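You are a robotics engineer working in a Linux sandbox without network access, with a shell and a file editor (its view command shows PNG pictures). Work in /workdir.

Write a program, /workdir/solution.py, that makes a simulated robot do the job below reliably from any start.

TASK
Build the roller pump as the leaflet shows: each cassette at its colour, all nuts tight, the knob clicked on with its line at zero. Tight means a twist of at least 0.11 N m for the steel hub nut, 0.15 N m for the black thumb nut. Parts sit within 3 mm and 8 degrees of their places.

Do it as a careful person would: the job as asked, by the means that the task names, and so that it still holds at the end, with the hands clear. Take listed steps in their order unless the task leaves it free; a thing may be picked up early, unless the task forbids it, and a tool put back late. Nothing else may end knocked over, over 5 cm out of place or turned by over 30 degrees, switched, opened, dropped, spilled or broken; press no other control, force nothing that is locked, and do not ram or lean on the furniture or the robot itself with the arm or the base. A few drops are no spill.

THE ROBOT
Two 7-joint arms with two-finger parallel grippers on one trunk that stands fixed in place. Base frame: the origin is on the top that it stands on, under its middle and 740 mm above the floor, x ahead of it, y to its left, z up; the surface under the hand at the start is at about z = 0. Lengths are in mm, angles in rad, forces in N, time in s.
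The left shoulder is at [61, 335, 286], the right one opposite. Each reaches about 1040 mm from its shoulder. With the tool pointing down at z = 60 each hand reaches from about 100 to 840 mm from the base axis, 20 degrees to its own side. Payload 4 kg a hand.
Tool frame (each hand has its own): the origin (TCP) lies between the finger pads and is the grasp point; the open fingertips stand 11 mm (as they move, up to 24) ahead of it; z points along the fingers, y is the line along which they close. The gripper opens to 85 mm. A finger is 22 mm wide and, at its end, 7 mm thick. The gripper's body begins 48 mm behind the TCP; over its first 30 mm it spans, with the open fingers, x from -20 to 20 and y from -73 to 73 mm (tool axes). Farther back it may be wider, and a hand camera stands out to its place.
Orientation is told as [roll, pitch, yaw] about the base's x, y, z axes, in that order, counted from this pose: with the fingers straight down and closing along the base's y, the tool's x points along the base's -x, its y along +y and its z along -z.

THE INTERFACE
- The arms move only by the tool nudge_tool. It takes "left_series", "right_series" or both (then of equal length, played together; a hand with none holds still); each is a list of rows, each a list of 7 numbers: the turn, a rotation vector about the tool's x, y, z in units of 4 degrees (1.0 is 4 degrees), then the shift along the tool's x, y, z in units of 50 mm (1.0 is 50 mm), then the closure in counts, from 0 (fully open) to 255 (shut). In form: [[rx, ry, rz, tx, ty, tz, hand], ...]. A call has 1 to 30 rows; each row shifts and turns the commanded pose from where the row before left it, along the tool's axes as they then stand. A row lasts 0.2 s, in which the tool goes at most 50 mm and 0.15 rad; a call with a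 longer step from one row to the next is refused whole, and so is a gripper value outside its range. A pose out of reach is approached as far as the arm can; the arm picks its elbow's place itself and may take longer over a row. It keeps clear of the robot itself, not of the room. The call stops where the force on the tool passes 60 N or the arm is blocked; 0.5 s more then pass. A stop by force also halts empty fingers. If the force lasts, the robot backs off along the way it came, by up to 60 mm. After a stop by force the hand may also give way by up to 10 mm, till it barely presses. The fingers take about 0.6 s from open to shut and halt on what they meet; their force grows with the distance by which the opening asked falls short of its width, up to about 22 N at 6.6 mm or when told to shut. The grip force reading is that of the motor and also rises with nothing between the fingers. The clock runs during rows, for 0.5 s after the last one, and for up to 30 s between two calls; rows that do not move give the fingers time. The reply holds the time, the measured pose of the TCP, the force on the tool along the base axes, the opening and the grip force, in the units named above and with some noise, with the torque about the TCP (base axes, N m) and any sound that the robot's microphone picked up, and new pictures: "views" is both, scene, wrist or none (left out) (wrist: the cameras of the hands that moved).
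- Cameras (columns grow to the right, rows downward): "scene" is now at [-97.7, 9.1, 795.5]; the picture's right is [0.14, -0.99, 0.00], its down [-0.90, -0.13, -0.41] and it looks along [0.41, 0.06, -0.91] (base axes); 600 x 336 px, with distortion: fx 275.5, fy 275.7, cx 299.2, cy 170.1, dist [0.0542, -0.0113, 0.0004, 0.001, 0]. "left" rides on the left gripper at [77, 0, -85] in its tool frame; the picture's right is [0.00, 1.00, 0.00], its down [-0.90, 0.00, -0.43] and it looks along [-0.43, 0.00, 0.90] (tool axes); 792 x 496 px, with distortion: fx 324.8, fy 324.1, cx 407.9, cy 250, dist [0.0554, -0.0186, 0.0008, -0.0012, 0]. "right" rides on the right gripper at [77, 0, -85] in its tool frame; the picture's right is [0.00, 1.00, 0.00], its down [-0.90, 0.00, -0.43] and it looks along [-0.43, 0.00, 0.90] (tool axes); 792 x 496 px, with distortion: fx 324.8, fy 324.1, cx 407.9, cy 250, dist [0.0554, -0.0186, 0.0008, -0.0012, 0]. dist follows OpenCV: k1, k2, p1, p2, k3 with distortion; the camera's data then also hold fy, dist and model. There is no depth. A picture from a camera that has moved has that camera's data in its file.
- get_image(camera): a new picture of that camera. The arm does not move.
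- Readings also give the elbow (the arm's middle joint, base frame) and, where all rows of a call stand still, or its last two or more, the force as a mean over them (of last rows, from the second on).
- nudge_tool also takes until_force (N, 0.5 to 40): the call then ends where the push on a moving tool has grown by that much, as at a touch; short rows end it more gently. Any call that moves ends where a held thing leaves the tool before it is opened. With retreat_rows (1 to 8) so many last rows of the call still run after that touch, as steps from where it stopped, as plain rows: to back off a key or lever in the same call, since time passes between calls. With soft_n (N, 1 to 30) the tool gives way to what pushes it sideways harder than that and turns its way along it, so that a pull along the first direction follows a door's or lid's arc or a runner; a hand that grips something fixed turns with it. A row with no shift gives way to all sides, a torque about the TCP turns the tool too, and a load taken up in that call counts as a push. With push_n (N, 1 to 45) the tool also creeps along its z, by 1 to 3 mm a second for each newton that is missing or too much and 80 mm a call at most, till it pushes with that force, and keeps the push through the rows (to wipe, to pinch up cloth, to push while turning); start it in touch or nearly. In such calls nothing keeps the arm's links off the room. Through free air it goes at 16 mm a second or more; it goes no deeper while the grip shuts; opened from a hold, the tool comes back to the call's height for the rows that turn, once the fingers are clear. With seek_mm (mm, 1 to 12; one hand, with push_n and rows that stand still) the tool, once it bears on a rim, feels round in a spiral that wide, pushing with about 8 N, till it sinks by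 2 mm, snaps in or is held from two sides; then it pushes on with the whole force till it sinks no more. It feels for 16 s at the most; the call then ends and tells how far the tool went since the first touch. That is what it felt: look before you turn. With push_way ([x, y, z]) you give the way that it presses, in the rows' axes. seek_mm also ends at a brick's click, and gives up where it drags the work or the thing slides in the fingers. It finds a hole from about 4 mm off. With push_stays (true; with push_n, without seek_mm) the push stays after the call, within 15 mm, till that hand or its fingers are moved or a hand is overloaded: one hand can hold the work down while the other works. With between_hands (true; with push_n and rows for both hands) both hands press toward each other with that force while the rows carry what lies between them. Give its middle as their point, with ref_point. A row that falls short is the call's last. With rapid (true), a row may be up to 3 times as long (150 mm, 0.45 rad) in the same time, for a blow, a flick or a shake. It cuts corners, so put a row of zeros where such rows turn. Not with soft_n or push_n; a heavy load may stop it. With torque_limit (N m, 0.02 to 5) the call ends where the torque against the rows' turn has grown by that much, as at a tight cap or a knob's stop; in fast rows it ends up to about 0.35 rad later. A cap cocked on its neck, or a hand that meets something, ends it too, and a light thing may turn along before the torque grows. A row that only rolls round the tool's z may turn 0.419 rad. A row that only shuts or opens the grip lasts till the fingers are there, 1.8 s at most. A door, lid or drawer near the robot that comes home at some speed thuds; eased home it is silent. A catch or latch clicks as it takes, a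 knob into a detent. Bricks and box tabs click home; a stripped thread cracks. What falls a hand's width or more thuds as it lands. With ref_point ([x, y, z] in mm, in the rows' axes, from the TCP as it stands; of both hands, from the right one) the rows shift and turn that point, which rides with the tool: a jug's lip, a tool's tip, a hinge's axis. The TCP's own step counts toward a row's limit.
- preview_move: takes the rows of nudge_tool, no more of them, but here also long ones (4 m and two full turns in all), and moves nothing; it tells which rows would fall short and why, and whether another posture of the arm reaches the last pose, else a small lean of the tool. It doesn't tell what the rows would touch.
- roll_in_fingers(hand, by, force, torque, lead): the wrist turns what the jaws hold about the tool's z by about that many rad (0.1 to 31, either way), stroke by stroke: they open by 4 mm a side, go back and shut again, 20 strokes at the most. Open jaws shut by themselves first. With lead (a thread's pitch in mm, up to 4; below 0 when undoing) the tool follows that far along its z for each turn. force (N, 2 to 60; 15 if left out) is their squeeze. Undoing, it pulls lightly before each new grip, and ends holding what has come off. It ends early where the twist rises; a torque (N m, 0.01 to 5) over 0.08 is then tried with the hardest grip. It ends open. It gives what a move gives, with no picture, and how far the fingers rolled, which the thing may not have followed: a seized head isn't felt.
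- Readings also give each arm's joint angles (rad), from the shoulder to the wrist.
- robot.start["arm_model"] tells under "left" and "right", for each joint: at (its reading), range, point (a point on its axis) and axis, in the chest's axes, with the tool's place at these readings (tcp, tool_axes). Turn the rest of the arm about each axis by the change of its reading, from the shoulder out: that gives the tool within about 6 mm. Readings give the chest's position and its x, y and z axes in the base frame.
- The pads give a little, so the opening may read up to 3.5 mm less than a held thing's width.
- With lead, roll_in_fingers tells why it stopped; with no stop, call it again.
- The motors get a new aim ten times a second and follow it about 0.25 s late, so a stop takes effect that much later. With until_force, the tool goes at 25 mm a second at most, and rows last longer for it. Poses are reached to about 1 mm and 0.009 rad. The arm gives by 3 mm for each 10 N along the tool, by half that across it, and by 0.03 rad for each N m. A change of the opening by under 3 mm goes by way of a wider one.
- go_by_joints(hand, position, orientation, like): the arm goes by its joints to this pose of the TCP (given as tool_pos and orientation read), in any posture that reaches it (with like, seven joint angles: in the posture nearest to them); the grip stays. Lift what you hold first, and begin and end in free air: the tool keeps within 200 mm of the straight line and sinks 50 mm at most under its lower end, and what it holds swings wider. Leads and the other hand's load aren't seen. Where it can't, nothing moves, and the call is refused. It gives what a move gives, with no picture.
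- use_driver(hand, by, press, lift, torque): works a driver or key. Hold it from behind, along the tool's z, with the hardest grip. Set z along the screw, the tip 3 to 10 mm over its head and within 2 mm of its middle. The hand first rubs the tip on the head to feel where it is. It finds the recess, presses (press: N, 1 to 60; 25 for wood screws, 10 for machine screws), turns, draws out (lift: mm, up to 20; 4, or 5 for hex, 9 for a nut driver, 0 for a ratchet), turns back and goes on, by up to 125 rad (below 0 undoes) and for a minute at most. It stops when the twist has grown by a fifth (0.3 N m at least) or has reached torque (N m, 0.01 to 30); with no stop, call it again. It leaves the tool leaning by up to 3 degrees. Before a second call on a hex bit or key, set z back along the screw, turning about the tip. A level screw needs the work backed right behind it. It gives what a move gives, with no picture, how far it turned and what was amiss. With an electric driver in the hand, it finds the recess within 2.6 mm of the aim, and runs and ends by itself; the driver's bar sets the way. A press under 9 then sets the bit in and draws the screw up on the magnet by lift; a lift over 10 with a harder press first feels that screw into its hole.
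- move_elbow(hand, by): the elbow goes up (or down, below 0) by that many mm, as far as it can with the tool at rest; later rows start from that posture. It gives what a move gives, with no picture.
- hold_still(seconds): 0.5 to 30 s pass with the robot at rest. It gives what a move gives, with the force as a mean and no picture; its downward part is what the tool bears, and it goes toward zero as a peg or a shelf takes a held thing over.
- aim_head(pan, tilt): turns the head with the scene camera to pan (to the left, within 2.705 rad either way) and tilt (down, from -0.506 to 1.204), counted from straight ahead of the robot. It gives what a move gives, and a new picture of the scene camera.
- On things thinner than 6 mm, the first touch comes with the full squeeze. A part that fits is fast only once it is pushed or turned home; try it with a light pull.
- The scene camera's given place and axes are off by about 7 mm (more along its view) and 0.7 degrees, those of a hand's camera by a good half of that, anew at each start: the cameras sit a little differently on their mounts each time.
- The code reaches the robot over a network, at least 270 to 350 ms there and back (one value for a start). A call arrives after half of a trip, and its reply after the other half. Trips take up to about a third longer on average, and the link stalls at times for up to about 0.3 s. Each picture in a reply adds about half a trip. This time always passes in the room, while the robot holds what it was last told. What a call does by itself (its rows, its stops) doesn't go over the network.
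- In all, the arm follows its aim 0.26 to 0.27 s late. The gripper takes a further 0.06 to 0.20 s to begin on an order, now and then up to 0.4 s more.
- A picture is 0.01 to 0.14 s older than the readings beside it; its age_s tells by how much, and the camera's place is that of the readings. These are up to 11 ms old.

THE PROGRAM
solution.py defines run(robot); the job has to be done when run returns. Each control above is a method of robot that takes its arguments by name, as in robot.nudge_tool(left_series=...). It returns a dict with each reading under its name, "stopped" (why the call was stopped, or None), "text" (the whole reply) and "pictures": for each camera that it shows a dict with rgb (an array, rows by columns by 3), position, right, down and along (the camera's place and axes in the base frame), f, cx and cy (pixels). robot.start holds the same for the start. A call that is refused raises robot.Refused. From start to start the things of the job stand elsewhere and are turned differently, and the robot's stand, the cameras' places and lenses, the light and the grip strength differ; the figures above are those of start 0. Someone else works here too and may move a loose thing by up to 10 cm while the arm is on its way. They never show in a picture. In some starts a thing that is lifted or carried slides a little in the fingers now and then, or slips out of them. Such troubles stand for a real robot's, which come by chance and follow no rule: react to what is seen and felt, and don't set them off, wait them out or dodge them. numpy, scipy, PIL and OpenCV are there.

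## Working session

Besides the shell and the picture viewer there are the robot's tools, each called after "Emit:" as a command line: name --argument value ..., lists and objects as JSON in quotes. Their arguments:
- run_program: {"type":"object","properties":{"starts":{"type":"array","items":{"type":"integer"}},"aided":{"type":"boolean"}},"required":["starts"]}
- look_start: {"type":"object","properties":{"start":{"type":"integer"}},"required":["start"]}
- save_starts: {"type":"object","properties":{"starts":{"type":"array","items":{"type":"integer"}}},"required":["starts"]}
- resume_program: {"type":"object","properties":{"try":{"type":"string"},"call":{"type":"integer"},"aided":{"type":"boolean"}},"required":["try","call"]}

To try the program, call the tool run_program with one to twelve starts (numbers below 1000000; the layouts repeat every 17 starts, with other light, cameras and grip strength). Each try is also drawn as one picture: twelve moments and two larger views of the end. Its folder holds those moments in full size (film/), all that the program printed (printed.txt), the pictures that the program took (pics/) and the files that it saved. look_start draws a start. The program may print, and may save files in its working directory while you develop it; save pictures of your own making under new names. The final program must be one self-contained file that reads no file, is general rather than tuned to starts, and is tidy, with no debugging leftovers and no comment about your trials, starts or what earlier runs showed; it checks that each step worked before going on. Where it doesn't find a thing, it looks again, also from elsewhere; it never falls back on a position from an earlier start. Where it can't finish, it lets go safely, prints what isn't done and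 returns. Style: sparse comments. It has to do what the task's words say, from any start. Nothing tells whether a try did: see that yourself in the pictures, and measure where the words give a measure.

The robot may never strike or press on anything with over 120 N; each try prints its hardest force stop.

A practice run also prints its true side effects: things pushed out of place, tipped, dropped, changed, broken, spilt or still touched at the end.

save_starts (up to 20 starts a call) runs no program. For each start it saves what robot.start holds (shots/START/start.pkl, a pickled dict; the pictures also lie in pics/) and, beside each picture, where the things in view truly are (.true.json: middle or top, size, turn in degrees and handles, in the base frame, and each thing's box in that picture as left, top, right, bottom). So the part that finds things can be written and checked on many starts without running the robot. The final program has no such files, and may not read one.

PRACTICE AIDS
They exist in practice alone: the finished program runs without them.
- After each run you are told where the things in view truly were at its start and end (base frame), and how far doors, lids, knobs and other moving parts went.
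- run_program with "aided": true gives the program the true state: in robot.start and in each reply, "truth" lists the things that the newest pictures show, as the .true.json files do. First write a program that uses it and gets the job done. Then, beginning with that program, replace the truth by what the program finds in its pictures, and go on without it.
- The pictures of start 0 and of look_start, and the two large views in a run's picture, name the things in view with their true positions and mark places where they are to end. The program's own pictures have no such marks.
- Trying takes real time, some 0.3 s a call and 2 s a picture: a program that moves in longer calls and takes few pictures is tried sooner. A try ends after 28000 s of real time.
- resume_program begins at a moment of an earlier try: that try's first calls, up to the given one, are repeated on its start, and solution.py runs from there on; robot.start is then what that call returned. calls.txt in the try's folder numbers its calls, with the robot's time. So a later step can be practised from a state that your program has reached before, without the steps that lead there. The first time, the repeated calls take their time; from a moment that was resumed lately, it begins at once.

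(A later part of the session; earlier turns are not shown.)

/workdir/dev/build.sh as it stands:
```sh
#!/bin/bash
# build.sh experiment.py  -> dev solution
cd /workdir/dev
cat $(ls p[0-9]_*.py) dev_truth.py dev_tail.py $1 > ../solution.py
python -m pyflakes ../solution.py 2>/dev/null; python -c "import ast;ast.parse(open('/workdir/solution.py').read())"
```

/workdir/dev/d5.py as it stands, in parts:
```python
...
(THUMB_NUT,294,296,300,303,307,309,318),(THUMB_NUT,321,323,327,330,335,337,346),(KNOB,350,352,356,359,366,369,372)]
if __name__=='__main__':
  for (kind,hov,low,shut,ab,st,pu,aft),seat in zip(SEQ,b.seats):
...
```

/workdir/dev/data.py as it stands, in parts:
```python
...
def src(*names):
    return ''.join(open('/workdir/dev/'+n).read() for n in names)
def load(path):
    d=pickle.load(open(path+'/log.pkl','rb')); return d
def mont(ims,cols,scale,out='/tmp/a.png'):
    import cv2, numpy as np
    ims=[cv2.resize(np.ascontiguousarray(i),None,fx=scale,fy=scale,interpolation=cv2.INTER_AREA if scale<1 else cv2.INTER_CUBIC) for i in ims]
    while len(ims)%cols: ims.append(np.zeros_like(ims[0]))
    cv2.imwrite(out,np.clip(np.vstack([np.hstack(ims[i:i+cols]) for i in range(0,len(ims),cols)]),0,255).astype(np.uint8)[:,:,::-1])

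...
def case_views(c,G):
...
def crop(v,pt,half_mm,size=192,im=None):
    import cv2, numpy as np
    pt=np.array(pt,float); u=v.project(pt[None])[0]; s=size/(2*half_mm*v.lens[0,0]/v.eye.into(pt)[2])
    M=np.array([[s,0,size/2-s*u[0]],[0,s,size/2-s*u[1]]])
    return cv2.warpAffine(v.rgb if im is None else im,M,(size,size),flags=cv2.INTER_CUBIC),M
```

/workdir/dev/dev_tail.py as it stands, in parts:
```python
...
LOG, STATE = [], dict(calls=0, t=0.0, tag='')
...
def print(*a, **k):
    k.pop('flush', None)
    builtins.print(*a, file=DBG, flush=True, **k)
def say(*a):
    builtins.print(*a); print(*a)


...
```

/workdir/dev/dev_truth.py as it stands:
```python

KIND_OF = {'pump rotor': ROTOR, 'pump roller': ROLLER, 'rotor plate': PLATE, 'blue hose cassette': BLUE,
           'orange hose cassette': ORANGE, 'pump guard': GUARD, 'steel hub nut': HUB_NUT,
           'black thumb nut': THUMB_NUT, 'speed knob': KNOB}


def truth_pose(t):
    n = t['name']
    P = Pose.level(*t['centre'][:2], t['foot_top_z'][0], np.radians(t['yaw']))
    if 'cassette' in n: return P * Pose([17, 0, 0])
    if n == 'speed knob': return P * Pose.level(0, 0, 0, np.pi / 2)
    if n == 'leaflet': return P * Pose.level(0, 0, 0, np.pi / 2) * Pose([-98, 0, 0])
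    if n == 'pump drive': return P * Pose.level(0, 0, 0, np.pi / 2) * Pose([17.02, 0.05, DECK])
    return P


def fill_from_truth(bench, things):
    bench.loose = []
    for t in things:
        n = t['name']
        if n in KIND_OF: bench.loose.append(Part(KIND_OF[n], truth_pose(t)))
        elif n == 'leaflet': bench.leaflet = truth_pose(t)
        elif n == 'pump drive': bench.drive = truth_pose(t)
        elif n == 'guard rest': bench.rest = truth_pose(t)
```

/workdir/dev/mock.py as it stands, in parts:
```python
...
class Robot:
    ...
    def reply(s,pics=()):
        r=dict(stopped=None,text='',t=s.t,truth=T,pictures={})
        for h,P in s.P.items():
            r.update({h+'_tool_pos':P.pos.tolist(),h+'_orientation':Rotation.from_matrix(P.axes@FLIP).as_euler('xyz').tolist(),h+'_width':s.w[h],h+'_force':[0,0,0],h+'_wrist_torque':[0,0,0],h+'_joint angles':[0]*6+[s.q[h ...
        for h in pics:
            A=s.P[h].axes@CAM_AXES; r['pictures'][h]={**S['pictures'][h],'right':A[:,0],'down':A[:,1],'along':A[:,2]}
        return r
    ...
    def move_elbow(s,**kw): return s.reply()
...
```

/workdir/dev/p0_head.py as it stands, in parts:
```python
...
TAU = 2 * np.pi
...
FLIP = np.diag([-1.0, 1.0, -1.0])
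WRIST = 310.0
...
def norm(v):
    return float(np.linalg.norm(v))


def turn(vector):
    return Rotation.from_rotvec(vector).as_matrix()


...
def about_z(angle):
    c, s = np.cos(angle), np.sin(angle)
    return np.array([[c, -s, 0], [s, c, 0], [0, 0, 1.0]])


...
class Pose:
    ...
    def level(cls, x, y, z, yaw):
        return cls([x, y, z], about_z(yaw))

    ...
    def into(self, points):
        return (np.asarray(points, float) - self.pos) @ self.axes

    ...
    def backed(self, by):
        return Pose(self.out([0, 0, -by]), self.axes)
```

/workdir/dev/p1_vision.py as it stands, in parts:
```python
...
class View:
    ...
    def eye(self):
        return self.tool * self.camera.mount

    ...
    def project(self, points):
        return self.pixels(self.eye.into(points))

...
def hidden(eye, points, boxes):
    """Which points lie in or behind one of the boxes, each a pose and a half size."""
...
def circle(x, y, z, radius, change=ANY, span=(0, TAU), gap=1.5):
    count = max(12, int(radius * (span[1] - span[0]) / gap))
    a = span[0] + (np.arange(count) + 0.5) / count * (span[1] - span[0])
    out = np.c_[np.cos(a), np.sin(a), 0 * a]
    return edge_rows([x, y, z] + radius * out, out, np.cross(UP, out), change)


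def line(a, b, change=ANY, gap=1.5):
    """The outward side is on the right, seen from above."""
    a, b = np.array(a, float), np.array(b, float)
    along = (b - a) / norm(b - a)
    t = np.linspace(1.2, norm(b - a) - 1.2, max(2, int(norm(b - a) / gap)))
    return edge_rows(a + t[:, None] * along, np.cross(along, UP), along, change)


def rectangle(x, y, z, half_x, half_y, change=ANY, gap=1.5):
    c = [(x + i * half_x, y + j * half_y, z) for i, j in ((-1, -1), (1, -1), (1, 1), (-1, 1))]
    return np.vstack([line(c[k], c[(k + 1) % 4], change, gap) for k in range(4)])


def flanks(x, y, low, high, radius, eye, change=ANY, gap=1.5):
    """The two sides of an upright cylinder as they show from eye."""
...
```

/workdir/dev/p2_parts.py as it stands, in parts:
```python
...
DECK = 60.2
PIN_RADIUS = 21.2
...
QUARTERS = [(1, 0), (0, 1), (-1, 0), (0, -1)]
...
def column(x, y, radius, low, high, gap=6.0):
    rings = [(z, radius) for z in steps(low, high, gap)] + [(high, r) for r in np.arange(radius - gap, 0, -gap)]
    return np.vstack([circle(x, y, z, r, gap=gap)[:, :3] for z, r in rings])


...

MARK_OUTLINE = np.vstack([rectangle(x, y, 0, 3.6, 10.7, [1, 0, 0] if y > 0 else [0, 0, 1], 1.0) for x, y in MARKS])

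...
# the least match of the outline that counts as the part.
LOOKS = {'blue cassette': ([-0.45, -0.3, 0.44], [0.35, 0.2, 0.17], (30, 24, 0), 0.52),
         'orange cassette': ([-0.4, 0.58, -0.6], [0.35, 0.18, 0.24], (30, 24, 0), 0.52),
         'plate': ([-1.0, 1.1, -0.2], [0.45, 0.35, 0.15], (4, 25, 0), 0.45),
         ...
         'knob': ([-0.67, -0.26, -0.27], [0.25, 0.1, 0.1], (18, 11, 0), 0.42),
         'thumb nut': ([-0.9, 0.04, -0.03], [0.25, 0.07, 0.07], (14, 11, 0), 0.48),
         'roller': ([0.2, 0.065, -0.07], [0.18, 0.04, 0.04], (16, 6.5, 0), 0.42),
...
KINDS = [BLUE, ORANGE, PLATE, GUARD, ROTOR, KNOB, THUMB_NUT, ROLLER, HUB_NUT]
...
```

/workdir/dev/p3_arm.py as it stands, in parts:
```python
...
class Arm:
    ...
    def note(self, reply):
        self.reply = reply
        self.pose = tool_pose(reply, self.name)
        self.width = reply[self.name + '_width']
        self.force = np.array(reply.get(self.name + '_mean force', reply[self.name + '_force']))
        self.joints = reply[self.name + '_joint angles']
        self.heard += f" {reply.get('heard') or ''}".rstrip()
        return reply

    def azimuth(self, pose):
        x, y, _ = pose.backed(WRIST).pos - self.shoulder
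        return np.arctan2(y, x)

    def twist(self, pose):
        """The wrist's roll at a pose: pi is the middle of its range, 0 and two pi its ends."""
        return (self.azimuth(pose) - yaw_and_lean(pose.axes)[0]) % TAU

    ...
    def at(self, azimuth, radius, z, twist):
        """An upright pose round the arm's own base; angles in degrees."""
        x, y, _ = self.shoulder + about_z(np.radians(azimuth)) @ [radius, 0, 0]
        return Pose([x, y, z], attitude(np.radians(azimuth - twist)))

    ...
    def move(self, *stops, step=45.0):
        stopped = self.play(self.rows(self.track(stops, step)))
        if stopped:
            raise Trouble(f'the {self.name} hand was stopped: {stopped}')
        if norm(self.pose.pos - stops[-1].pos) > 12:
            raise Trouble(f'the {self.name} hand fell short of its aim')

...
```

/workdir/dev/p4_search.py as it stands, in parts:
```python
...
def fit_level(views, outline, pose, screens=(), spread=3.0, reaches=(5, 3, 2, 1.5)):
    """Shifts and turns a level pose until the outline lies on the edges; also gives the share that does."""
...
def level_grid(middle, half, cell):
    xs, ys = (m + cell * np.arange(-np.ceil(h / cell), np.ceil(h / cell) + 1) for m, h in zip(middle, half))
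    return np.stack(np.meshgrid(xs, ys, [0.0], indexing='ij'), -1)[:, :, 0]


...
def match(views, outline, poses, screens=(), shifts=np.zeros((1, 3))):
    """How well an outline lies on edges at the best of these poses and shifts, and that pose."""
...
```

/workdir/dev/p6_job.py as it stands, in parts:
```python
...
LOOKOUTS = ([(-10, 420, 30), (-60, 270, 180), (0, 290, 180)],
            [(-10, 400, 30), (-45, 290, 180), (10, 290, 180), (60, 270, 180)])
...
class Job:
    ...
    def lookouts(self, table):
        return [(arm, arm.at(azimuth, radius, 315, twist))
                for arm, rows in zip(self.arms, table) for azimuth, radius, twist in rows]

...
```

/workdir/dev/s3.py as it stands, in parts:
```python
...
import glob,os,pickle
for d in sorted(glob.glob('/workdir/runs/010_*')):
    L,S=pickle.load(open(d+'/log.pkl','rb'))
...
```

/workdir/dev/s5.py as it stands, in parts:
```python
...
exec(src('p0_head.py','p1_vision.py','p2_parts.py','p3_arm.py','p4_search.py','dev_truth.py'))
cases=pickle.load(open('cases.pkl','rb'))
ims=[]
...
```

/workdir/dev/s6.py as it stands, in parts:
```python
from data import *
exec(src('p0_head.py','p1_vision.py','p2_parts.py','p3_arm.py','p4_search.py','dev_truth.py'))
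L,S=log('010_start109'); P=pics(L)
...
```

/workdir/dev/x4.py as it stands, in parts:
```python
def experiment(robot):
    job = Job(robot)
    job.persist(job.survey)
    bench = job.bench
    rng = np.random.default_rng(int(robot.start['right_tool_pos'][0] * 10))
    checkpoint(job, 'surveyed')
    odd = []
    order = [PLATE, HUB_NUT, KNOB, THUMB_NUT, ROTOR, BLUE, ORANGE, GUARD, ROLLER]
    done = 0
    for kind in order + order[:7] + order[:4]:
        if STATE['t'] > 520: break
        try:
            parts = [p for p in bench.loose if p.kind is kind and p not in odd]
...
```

```bash
cd /workdir/dev; mkdir -p old; cp p?_*.py old/; python - <<'E'
s=open('p2_parts.py').read()

s=s.replace('''MARK_OUTLINE =''','''def turned_solid(cylinders, *marks):
    """The outline, from any side, of upright cylinders (x, y, radius, low, high) with marks on their ends."""
    rims = np.vstack([*marks, *(circle(x, y, z, r, gap=0.5 + r / 20) for x, y, r, *ends in cylinders for z in ends)])

    def outline(eye):
        edges = np.vstack([rims, *(flanks(x, y, low + 0.5, high, r, eye, gap=1.0) for x, y, r, low, high in cylinders)])
        rays, shown = edges[:, :3] - eye + 1e-9, np.ones(len(edges), bool)
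        for x, y, radius, low, high in cylinders:
            ends = np.sort(([low + 0.2, high - 0.2] - eye[2]) / rays[:, 2:], axis=1)
            nearest = -rays[:, :2] @ (eye[:2] - [x, y]) / (rays[:, :2] ** 2).sum(1)
            t = np.clip(nearest, ends[:, 0], np.minimum(ends[:, 1], 1))
            shown &= (ends[:, 0] > 1) | (np.linalg.norm(eye[:2] - [x, y] + t[:, None] * rays[:, :2], axis=1) > radius - 0.2)
        return edges[shown]
    return outline


def cassette_solid(eye):
    corners = [(-28.5, -26), (12, -26), (12, 26), (-28.5, 26)]
    edges = np.vstack([*(line((*a, z), (*b, z)) for a, b in zip(corners, corners[1:]) for z in (0, 36)),
                       *(circle(-54, 0, z, 35.5, span=(-0.72, 0.72)) for z in (0, 36)),
                       *(flanks(*corner, 1, 36, 0.01, eye)[:24] for corner in corners), circle(0, 0, 36, 3.7, gap=0.7),
                       *(circle(0, y, 0, 3 if y else 3.7, gap=0.7) for y in (-16, 0, 16))])
    boxes = [(Pose([-3.3, 0, 18]), [15, 25.7, 17.7]), *((Pose([-22, y, 18]), [5, 2, 17.7]) for y in (-23.7, 23.7))]
    return edges[~hidden(eye, edges[:, :3], boxes)]


MARK_OUTLINE =''')
open('p2_parts.py','w').write(s)
E
cat > t_lie.py <<'E'
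from data import *
exec(src('p0_head.py','p1_vision.py','p2_parts.py','p3_arm.py','p4_search.py','dev_truth.py'))
np.set_printoptions(precision=1,suppress=True,linewidth=200)
def dbg(*a): pass
import time
def bores(r,*zs): return [circle(0,0,z,r,gap=0.6) for z in zs]
PINS=PIN_RADIUS*np.array(QUARTERS)
SOL={'roller':turned_solid([(0,0,7.4,0,18)],*bores(3.2,0,18)),
 'knob':turned_solid([(0,0,12.9,0,17.5)],*bores(3.5,0)),
 'hub nut':turned_solid([(0,0,7,0,5),(0,0,12.1,5,14)],*bores(3.3,0,14)),
 'plate':turned_solid([(0,0,28,0,4),(0,0,11,4,14)],*bores(4.3,0,14),*(circle(x,y,z,2.9,gap=0.7) for x,y in PINS for z in (0,4))),
 'rotor':turned_solid([(0,0,28,0,8),(0,0,7.5,8,27.5),*((x,y,2.42,8,31) for x,y in PINS)],*bores(4.3,27.5),rectangle(0,0,0,4.3,4.3,gap=0.7)),
 'blue cassette':cassette_solid,'orange cassette':cassette_solid,'guard':guard_outline}
SOL['thumb nut']=SOL['hub nut']
BODY={k.name:k.body for k in KINDS}
BODY['hub nut']=BODY['thumb nut']=np.vstack([column(0,0,7,0,5,2),column(0,0,12.3,5,14,2)])
LIES={'roller':[(0,0),(90,0)],'knob':[(0,0),(90,0),(180,0)],'hub nut':[(0,0),(42,0),(90,0),(180,0)],'plate':[(0,0),(180,0)],'rotor':[(0,0),(101,0),(115,45),(180,0)],
 'blue cassette':[(0,0),(90,0),(180,0)],'guard':[(0,0)]}
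LIES['thumb nut']=LIES['hub nut'];LIES['orange cassette']=LIES['blue cassette']
BY={k.name:k for k in KINDS}
def lie(name,tilt,spin):
    R=turn([0,np.radians(tilt),0])@about_z(np.radians(spin)); b=BODY[name]@R.T
    mid=R@(BODY[name].min(0)+BODY[name].max(0))/2
    inner=Pose([-mid[0],-mid[1],-b[:,2].min()],R)
    def outline(eye):
        e=SOL[name](inner.into(eye))
        return np.hstack([inner.out(e[:,:3]),e[:,3:6]@R.T,e[:,6:9]@R.T,e[:,9:]])
    period=TAU if tilt%180 or 'cass' in name else BY[name].period*(name!='knob')
    if name=='roller' and tilt: period=np.pi
    return outline,period,inner
def ident(views,name,spot,reach):
    out=[]
    pixel=min(norm(v.eye.pos-spot) for v in views)/325
    for tilt,spin in LIES[name]:
        outline,period,inner=lie(name,tilt,spin)
        step=min(np.radians(15),2.5*pixel/BY[name].radius)
        poses=[Pose.level(*spot,t) for t in np.arange(0,period or 0.01,step)]
        pose=match(views,outline,poses,(),level_grid((0,0),(reach,reach),1.3*pixel).reshape(-1,3))[1]
        pose=fit_level(views,outline,pose,(),spread=3,reaches=(3,2,1.5))[0]
        m=match(views,outline,[pose])[0]
        cnt=sum(len(outline(pose.into(v.eye.pos))) for v in views)/len(views)
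        out.append((tilt,m,cnt,pose,outline))
    return out
if __name__=='__main__':
  cases=pickle.load(open('cases.pkl','rb'))
  ims=[]
  for i,c in enumerate(cases):
    if len(c['views'])<3 or c['kind']=='guard': continue
    vs=case_views(c,globals())[1:]; t=c['truth']; t0=time.time()
    spot=np.array([t['centre'][0]+3,t['centre'][1]-2,DECK*(t['centre'][2]>55)])
    out=ident(vs,c['kind'],spot,7)
    b=max(out,key=lambda o:(o[1]-0.15)*o[2]); b2=max(out,key=lambda o:o[1])
    print(i,c['kind'],t['tilt'],'|',' '.join('%d:%.2f/%d'%o[:3] for o in out),'OK' if abs(b[0]-t['tilt'])<10 else 'WRONG','ok' if abs(b2[0]-t['tilt'])<10 else 'wrong',b[3].pos[:2]-t['centre'][:2],'%.1fs'%(time.time()-t0))
    v=vs[-1]; im,M=crop(v,t['centre'],BY[c['kind']].radius*1.3+6); im=np.ascontiguousarray(im.clip(0,255).astype(np.uint8))
    for u in v.project(b[3].out(b[4](b[3].into(v.eye.pos))[::2,:3])): im[tuple(np.clip(np.round(M@[*u,1]),0,191).astype(int)[::-1])]=(255,255,0)
    cv2.putText(im,str(i),(2,14),0,0.5,(255,255,0),1); ims.append((t['tilt']%180>0,im))
  mont([im for k,im in ims if k][:16]+[im for k,im in ims if not k][::4][:8],8,1)
E
python t_lie.py
```

```text
3 thumb nut 180 | 0:0.54/154 42:0.37/169 90:0.26/207 180:0.62/243 OK ok [ 0.1 -0.4] 1.5s
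5 blue cassette 90 | 0:0.27/288 90:0.55/314 180:0.22/339 OK ok [-0.1 -0.4] 13.3s
10 hub nut 180 | 0:0.45/154 42:0.37/164 90:0.19/211 180:0.46/243 OK ok [ 0.5 -0.2] 1.3s
11 knob 90 | 0:0.29/139 90:0.41/142 180:0.22/175 OK ok [ 0.3 -0.6] 1.0s
19 blue cassette 174 | 0:0.51/282 90:0.26/251 180:0.53/334 OK ok [-4.5  2.1] 10.1s
20 roller 90 | 0:0.11/151 90:0.54/151 OK ok [0.4 0.1] 0.3s
21 plate 0 | 0:0.69/407 180:0.34/289 OK ok [-0.3 -0.3] 1.0s
24 thumb nut 42 | 0:0.44/155 42:0.73/167 90:0.35/211 180:0.33/243 OK ok [ 0.6 -0.1] 1.1s
26 knob 180 | 0:0.72/139 90:0.29/177 180:0.73/175 OK ok [-0.   0.4] 0.7s
27 plate 180 | 0:0.29/408 180:0.81/288 OK ok [0.3 0.1] 1.2s
28 hub nut 180 | 0:0.48/154 42:0.35/165 90:0.21/209 180:0.50/243 OK ok [-0.3  0.8] 1.2s
33 knob 90 | 0:0.37/139 90:0.58/141 180:0.27/175 OK ok [ 0.  -0.2] 0.6s
34 thumb nut 180 | 0:0.47/154 42:0.39/166 90:0.23/207 180:0.61/243 OK ok [-0.5 -0.1] 1.4s
37 hub nut 180 | 0:0.49/154 42:0.41/167 90:0.23/210 180:0.54/242 OK ok [ 0.4 -0.4] 1.1s
42 roller 90 | 0:0.22/151 90:0.47/152 OK ok [-0.2 -0.4] 0.2s
43 plate 0 | 0:0.75/407 180:0.31/288 OK ok [-0.4 -0. ] 0.7s
44 thumb nut 90 | 0:0.36/154 42:0.40/162 90:0.58/207 180:0.29/244 OK ok [-0.6  0.7] 0.8s
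47 hub nut 180 | 0:0.52/154 42:0.42/166 90:0.23/208 180:0.53/243 OK ok [0.6 0.6] 0.9s
68 plate 180 | 0:0.29/408 180:0.82/289 OK ok [0.4 0. ] 0.7s
74 rotor 116 | 0:0.16/645 101:0.15/415 115:0.46/431 180:0.21/202 OK ok [ 0.6 -0.6] 4.3s
76 hub nut 180 | 0:0.52/154 42:0.39/168 90:0.21/210 180:0.58/243 OK ok [ 0.5 -0. ] 1.0s
78 thumb nut 90 | 0:0.40/154 42:0.44/167 90:0.56/210 180:0.21/244 OK ok [-0.5  0.1] 1.0s
80 thumb nut 180 | 0:0.54/155 42:0.43/163 90:0.24/207 180:0.62/244 OK ok [ 0.5 -0.4] 1.0s
81 plate 0 | 0:0.76/407 180:0.35/288 OK ok [-0.4 -0.5] 0.8s
82 hub nut 90 | 0:0.21/154 42:0.20/164 90:0.29/208 180:0.15/244 OK ok [ 0.3 -0.2] 1.1s
88 knob 90 | 0:0.43/139 90:0.58/160 180:0.36/175 OK ok [ 0.3 -0.1] 0.4s
91 hub nut 180 | 0:0.44/155 42:0.39/162 90:0.20/210 180:0.48/244 OK ok [-0.7 -0.3] 0.8s
93 thumb nut 180 | 0:0.61/154 42:0.47/164 90:0.25/207 180:0.65/243 OK ok [ 0.5 -0. ] 1.0s
94 rotor 101 | 0:0.14/644 101:0.28/487 115:0.13/400 180:0.16/202 OK ok [ 0.4 -0.2] 4.2s
99 thumb nut 180 | 0:0.58/154 42:0.47/164 90:0.24/207 180:0.67/243 OK ok [-0.2 -0.2] 1.0s
100 plate 0 | 0:0.74/407 180:0.35/287 OK ok [-0.5  0.2] 0.8s
101 knob 0 | 0:0.62/139 90:0.29/159 180:0.45/175 OK ok [-0.1 -0. ] 0.5s
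102 hub nut 90 | 0:0.16/155 42:0.23/155 90:0.35/213 180:0.13/242 OK ok [ 0.4 -0.3] 0.9s
104 thumb nut 180 | 0:0.55/154 42:0.47/159 90:0.24/207 180:0.65/243 OK ok [0.2 0.5] 0.9s
112 blue cassette 180 | 0:0.69/284 90:0.29/252 180:0.72/335 OK ok [1.4 3.5] 11.7s
113 plate 180 | 0:0.31/408 180:0.78/288 OK ok [-0.2 -0.6] 1.2s
114 hub nut 0 | 0:0.58/154 42:0.38/155 90:0.17/207 180:0.31/243 OK ok [ 0.4 -0.6] 1.5s
122 plate 180 | 0:0.31/407 180:0.76/288 OK ok [0.3 0.5] 1.2s
124 knob 90 | 0:0.38/140 90:0.57/159 180:0.31/175 OK ok [0.4 0. ] 0.8s
129 hub nut 180 | 0:0.41/155 42:0.37/159 90:0.22/206 180:0.44/244 OK ok [-1.  -0.9] 1.5s
130 thumb nut 180 | 0:0.54/155 42:0.43/161 90:0.24/225 180:0.61/244 OK ok [ 0.4 -0.5] 1.4s
131 thumb nut 180 | 0:0.56/155 42:0.43/161 90:0.23/206 180:0.65/244 OK ok [ 0.3 -0.2] 1.3s
```

View /tmp/a.png

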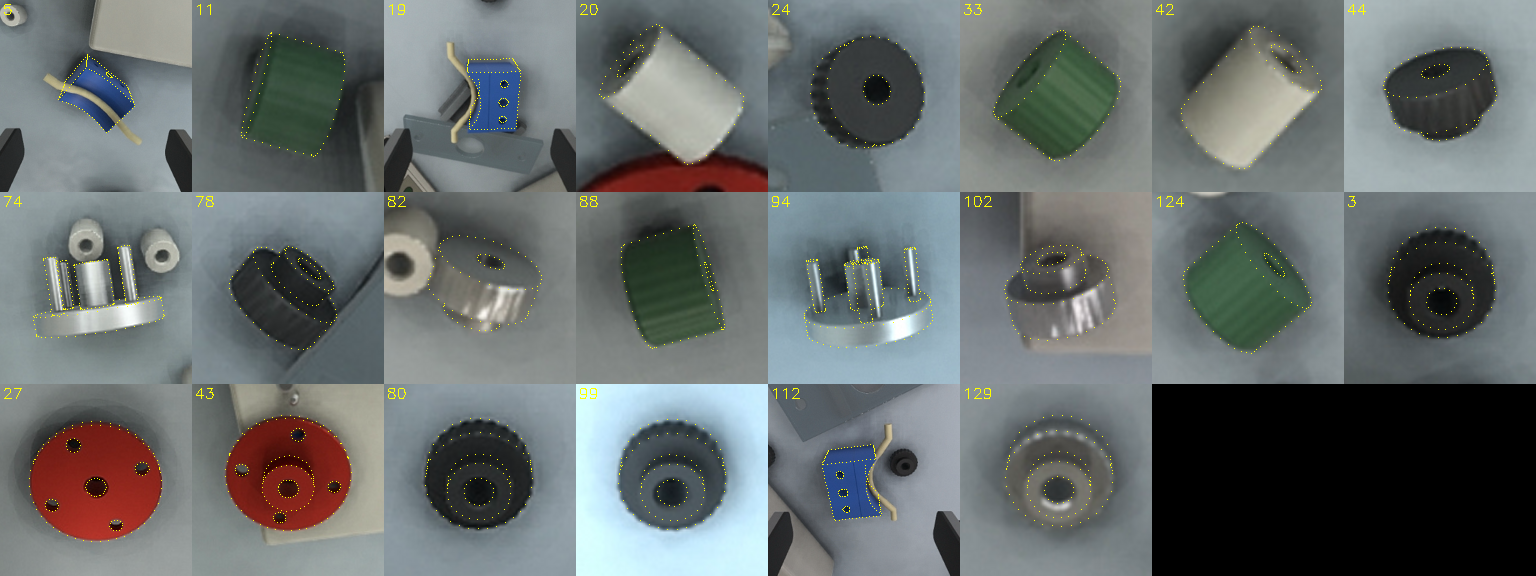

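```bash
cd /workdir/dev; cat > fk.py <<'E'
import pickle,numpy as np
from scipy.spatial.transform import Rotation as Ro
ST=pickle.load(open('/workdir/shots/0/start.pkl','rb')); AM=ST['arm_model']; CH=np.array(ST['chest position'])
def fk(h,q):
    m=AM[h]; P=np.array(m['point']+[m['tcp']],float); A=np.array(m['axis'],float); A/=np.linalg.norm(A,axis=1,keepdims=True); T=np.array(m['tool_axes'],float).T
    for i in range(7):
        R=Ro.from_rotvec(A[i]*(q[i]-m['at'][i])).as_matrix()
        P[i+1:]=(P[i+1:]-P[i])@R.T+P[i]; A[i+1:]=A[i+1:]@R.T; T=R@T
    return P+CH,A,T
def jac(P,A): return np.vstack([np.cross(A,P[7]-P[:7]).T/1000,A.T])
def ik(h,q,pos,T,like=None,it=60):
    q=np.array(q,float)
    for _ in range(it):
        P,A,R=fk(h,q); J=jac(P,A); e=np.r_[(pos-P[7])/1000,Ro.from_matrix(T@R.T).as_rotvec()]
        Ji=J.T@np.linalg.inv(J@J.T+1e-5*np.eye(6)); d=Ji@e
        if like is not None: d+=0.5*(np.eye(7)-Ji@J)@(like-q)
        q+=d/max(1,np.abs(d).max()/0.3)
        if np.abs(d).max()<1e-4: break
    return q
E
cat > t_fk.py <<'E'
from fk import *
import glob
np.set_printoptions(precision=2,suppress=True,linewidth=200)
print([np.linalg.norm(np.subtract(AM['left']['point'][a],AM['left']['point'][b])) for a,b in ((1,3),(3,5))],np.linalg.norm(np.subtract(AM['left']['tcp'],AM['left']['point'][5])))
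rows=[]
for d in glob.glob('/workdir/runs/010_*')[:8]:
    L,S=pickle.load(open(d+'/log.pkl','rb'))
    for n,name,kw,r in L[::4]:
      for h in ('left','right'):
        if h+'_series' in kw and len(kw[h+'_series'])>5:
            q=np.array(r[h+'_joint angles']); P,A,T=fk(h,q)
            w=P[5]-P[1]; az=np.arctan2(w[1],w[0]); dd=np.linalg.norm(w)
            q2=np.arctan2(np.hypot(*w[:2]),w[2])-np.arccos((421**2+dd**2-314**2)/(2*421*dd))
            like=q.copy(); like[[0,1,2,4]]=-az,q2,0,0; like[6]+=q[4]*np.cos(q[5])
            q1=ik(h,like,P[7],T,like)
            dev=np.array([fk(h,q+t*(q1-q))[0][7]-P[7] for t in (0.25,0.5,0.75)])
            rows.append([abs(q[2]),np.linalg.norm(dev,axis=1).max(),-dev[:,2].min(),abs(q1[2]),np.linalg.norm(P[7]-r[h+'_tool_pos'])])
rows=np.array(rows)
for lo,hi in ((0.3,0.5),(0.5,0.8),(0.8,1.1),(1.1,1.5),(1.5,2),(2,3.1)):
    s=rows[(rows[:,0]>lo)&(rows[:,0]<=hi)]; print(lo,hi,len(s),np.median(s[:,1:],0),s[:,1:].max(0))
E
python t_fk.py
```

```text
[np.float64(420.81577917183665), np.float64(314.4644018009034)] 309.50008077543373Traceback (most recent call last):
  File "/workdir/dev/t_fk.py", line 11, in <module>
    q=np.array(r[h+'_joint angles']); P,A,T=fk(h,q)
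               ~^^^^^^^^^^^^^^^^^^^
KeyError: 'right_joint angles'
```

```bash
cd /workdir/dev; sed -i "s/if h+'_series' in kw and/if name=='nudge_tool' and h+'_series' in kw and/" t_fk.py; python t_fk.py
```

```text
[np.float64(420.81577917183665), np.float64(314.4644018009034)] 309.50008077543373
0.3 0.5 46 [2.24 1.38 0.02 0.55] [37.99 13.21  0.93  1.01]
0.5 0.8 20 [3.31 0.58 0.46 0.45] [17.59  9.2   1.17  0.9 ]
0.8 1.1 12 [ 8.68 -0.51  0.16  0.43] [367.21  13.12   1.43   0.88]
1.1 1.5 21 [ 53.05 -32.49   0.1    0.49] [146.63  19.44   1.37   1.2 ]
1.5 2 15 [ 29.85 -13.8    0.17   0.42] [212.92  50.54   1.47   1.12]
2 3.1 33 [112.6  -67.59   0.17   0.53] [228.11  44.83   1.96   1.23]
```

```bash
cd /workdir/dev; cat > x5.py <<'E'


def like_of(arm, pose):
    w = pose.backed(WRIST).pos - arm.shoulder
    d = norm(w)
    q2 = np.arctan2(norm(w[:2]), w[2]) - np.arccos((421 ** 2 + d * d - 314.5 ** 2) / (2 * 421 * d))
    q4 = np.pi - np.arccos((421 ** 2 + 314.5 ** 2 - d * d) / (2 * 421 * 314.5))
    return [-arm.azimuth(pose), q2, 0, q4, 0, np.pi - q2 - q4, arm.side * (arm.twist(pose) - np.pi)]


def hop(arm, pose):
    t = STATE['t']
    like = [float(a) for a in like_of(arm, pose)]
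    try:
        arm.note(arm.robot.go_by_joints(hand=arm.name, position=pose.pos.tolist(), orientation=Rotation.from_matrix(pose.axes @ FLIP).as_euler('xyz').tolist(), like=like))
    except arm.robot.Refused as e:
        say('refused', e)
    say('hop %.1f s' % (STATE['t'] - t), np.array(like), np.array(arm.joints), arm.pose.pos - pose.pos)


def experiment(robot):
    job = Job(robot)
    L, R = job.arms
    for arm in (L, R):
        hop(arm, arm.pose)
    hop(L, L.parking)
    for arm, pose in job.lookouts(LOOKOUTS)[3:]:
        hop(arm, pose)
    print(R.reply['text'])
    t = STATE['t']
    R.move(R.at(0, 290, 315, 180), R.at(-45, 290, 315, 180))
    say('nudged %.1f' % (STATE['t'] - t), np.array(R.joints))
    hop(R, R.pose)
    R.move(R.at(20, 330, 200, 180))
    say('nudged', np.array(R.joints))
    hop(R, R.pose)
    t = STATE['t']
    R.note(robot.move_elbow(hand='right', by=100))
    say('elbow %.1f' % (STATE['t'] - t), np.array(R.joints))
E
./build.sh x5.py
```

```text
(no output)
```

Emit:
run_program --starts '[0]'

```text
start 0: the program ran to its end; ended at 50 s after 12 calls; force stops 0; side effects: none; picture: runs/012_start0/film.png
truly, at the start (base frame, mm): pump rotor middle [334.0, 426.0, 16.0], turned -30.0 degrees; pump roller middle [223.0, 76.0, 9.0], turned -108.0 degrees; pump roller middle [132.0, 201.0, 9.0], turned -133.0 degrees; pump roller middle [329.0, 203.0, 9.0], turned 66.0 degrees; pump roller middle [285.0, 273.0, 9.0], turned -23.0 degrees; rotor plate middle [485.0, 399.0, 7.0], turned 79.0 degrees; blue hose cassette middle [162.0, -47.0, 18.0], turned 67.0 degrees; orange hose cassette middle [81.0, -200.0, 18.0], turned 23.0 degrees; pump guard middle [325.0, -185.0, 16.0], turned -72.0 degrees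; steel hub nut middle [390.0, 249.0, 7.0], turned 104.0 degrees; black thumb nut middle [347.0, -297.0, 7.0], turned -173.0 degrees; black thumb nut middle [439.0, -360.0, 7.0], turned -42.0 degrees; speed knob middle [507.0, 288.0, 9.0], turned -46.0 degrees; pump drive middle [323.0, 0.0, 54.0], turned -90.0 degrees; leaflet middle [566.0, -59.0, 133.0], turned -94.0 degrees; guard rest middle [325.0, -185.0, 7.0], turned -72.0 degrees
truly, at the end (base frame, mm): pump rotor middle [334.0, 426.0, 16.0], turned -30.0 degrees; pump roller middle [223.0, 76.0, 9.0], turned -108.0 degrees; pump roller middle [132.0, 201.0, 9.0], turned -133.0 degrees; pump roller middle [329.0, 203.0, 9.0], turned 66.0 degrees; pump roller middle [285.0, 273.0, 9.0], turned -23.0 degrees; rotor plate middle [485.0, 399.0, 7.0], turned 79.0 degrees; blue hose cassette middle [162.0, -47.0, 18.0], turned 67.0 degrees; orange hose cassette middle [81.0, -200.0, 18.0], turned 23.0 degrees; pump guard middle [325.0, -185.0, 16.0], turned -72.0 degrees; steel hub nut middle [390.0, 249.0, 7.0], turned 104.0 degrees; black thumb nut middle [347.0, -297.0, 7.0], turned -173.0 degrees; black thumb nut middle [439.0, -360.0, 7.0], turned -42.0 degrees; speed knob middle [507.0, 288.0, 9.0], turned -46.0 degrees; guard rest middle [325.0, -185.0, 7.0], turned -72.0 degrees; leaflet middle [566.0, -59.0, 133.0], turned -94.0 degrees; pump drive middle [323.0, 0.0, 54.0], turned -90.0 degrees
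hop 3.0 s [-0.33  0.19  0.    1.48  0.    1.47 -2.82] [-0.34  0.19 -0.01  1.48  0.    1.47 -2.81] [ 0.1 -0.1 -0.5]
hop 4.0 s [-0.85  0.4   0.    1.15  0.    1.59  2.29] [ 0.31  0.6  -1.09  1.12  0.53  1.7   1.89] [0.  0.2 0.1]
hop 7.6 s [-0.    0.38  0.    1.08  0.    1.68 -0.52] [-0.    0.39  0.    1.08 -0.    1.68 -0.52] [0.  0.  0.1]
hop 4.3 s [0.17 0.22 0.   1.58 0.   1.34 2.62] [-0.04  0.22  0.18  1.58 -0.04  1.34  2.66] [-0.32 -0.44 -0.4 ]
hop 8.9 s [ 0.79 -0.03  0.    1.87  0.    1.31 -0.  ] [ 0.14 -0.08  0.87  1.89  0.07  1.31 -0.07] [-0.26  0.06 -0.6 ]
hop 3.7 s [-0.17 -0.03  0.    1.87  0.    1.31 -0.  ] [ 0.25 -0.04  0.07  1.87  0.01  1.31 -0.  ] [-0.09  0.04  0.2 ]
hop 3.8 s [-1.05 -0.08  0.    1.91  0.    1.31 -0.  ] [-0.12 -0.13 -1.01  1.89 -0.11  1.32  0.18] [0.2  0.17 0.  ]
nudged 4.0 [-0.83 -0.03 -0.03  1.86  0.    1.31  0.01]
hop 3.7 s [ 0.79 -0.03  0.    1.86  0.    1.31  0.01] [ 0.13 -0.08  0.87  1.89  0.07  1.31 -0.07] [-0.1 -0.4  0.5]
nudged [ 0.59  0.19  0.29  2.03 -0.07  0.93  0.08]
hop 3.0 s [-0.35  0.19  0.    2.02  0.    0.92 -0.  ] [ 0.03  0.22 -0.38  2.01  0.1   0.93 -0.1 ] [ 0.1 -0.2 -0.5]
elbow 1.1 [ 0.03  0.22 -0.38  2.01  0.1   0.93 -0.1 ]
```

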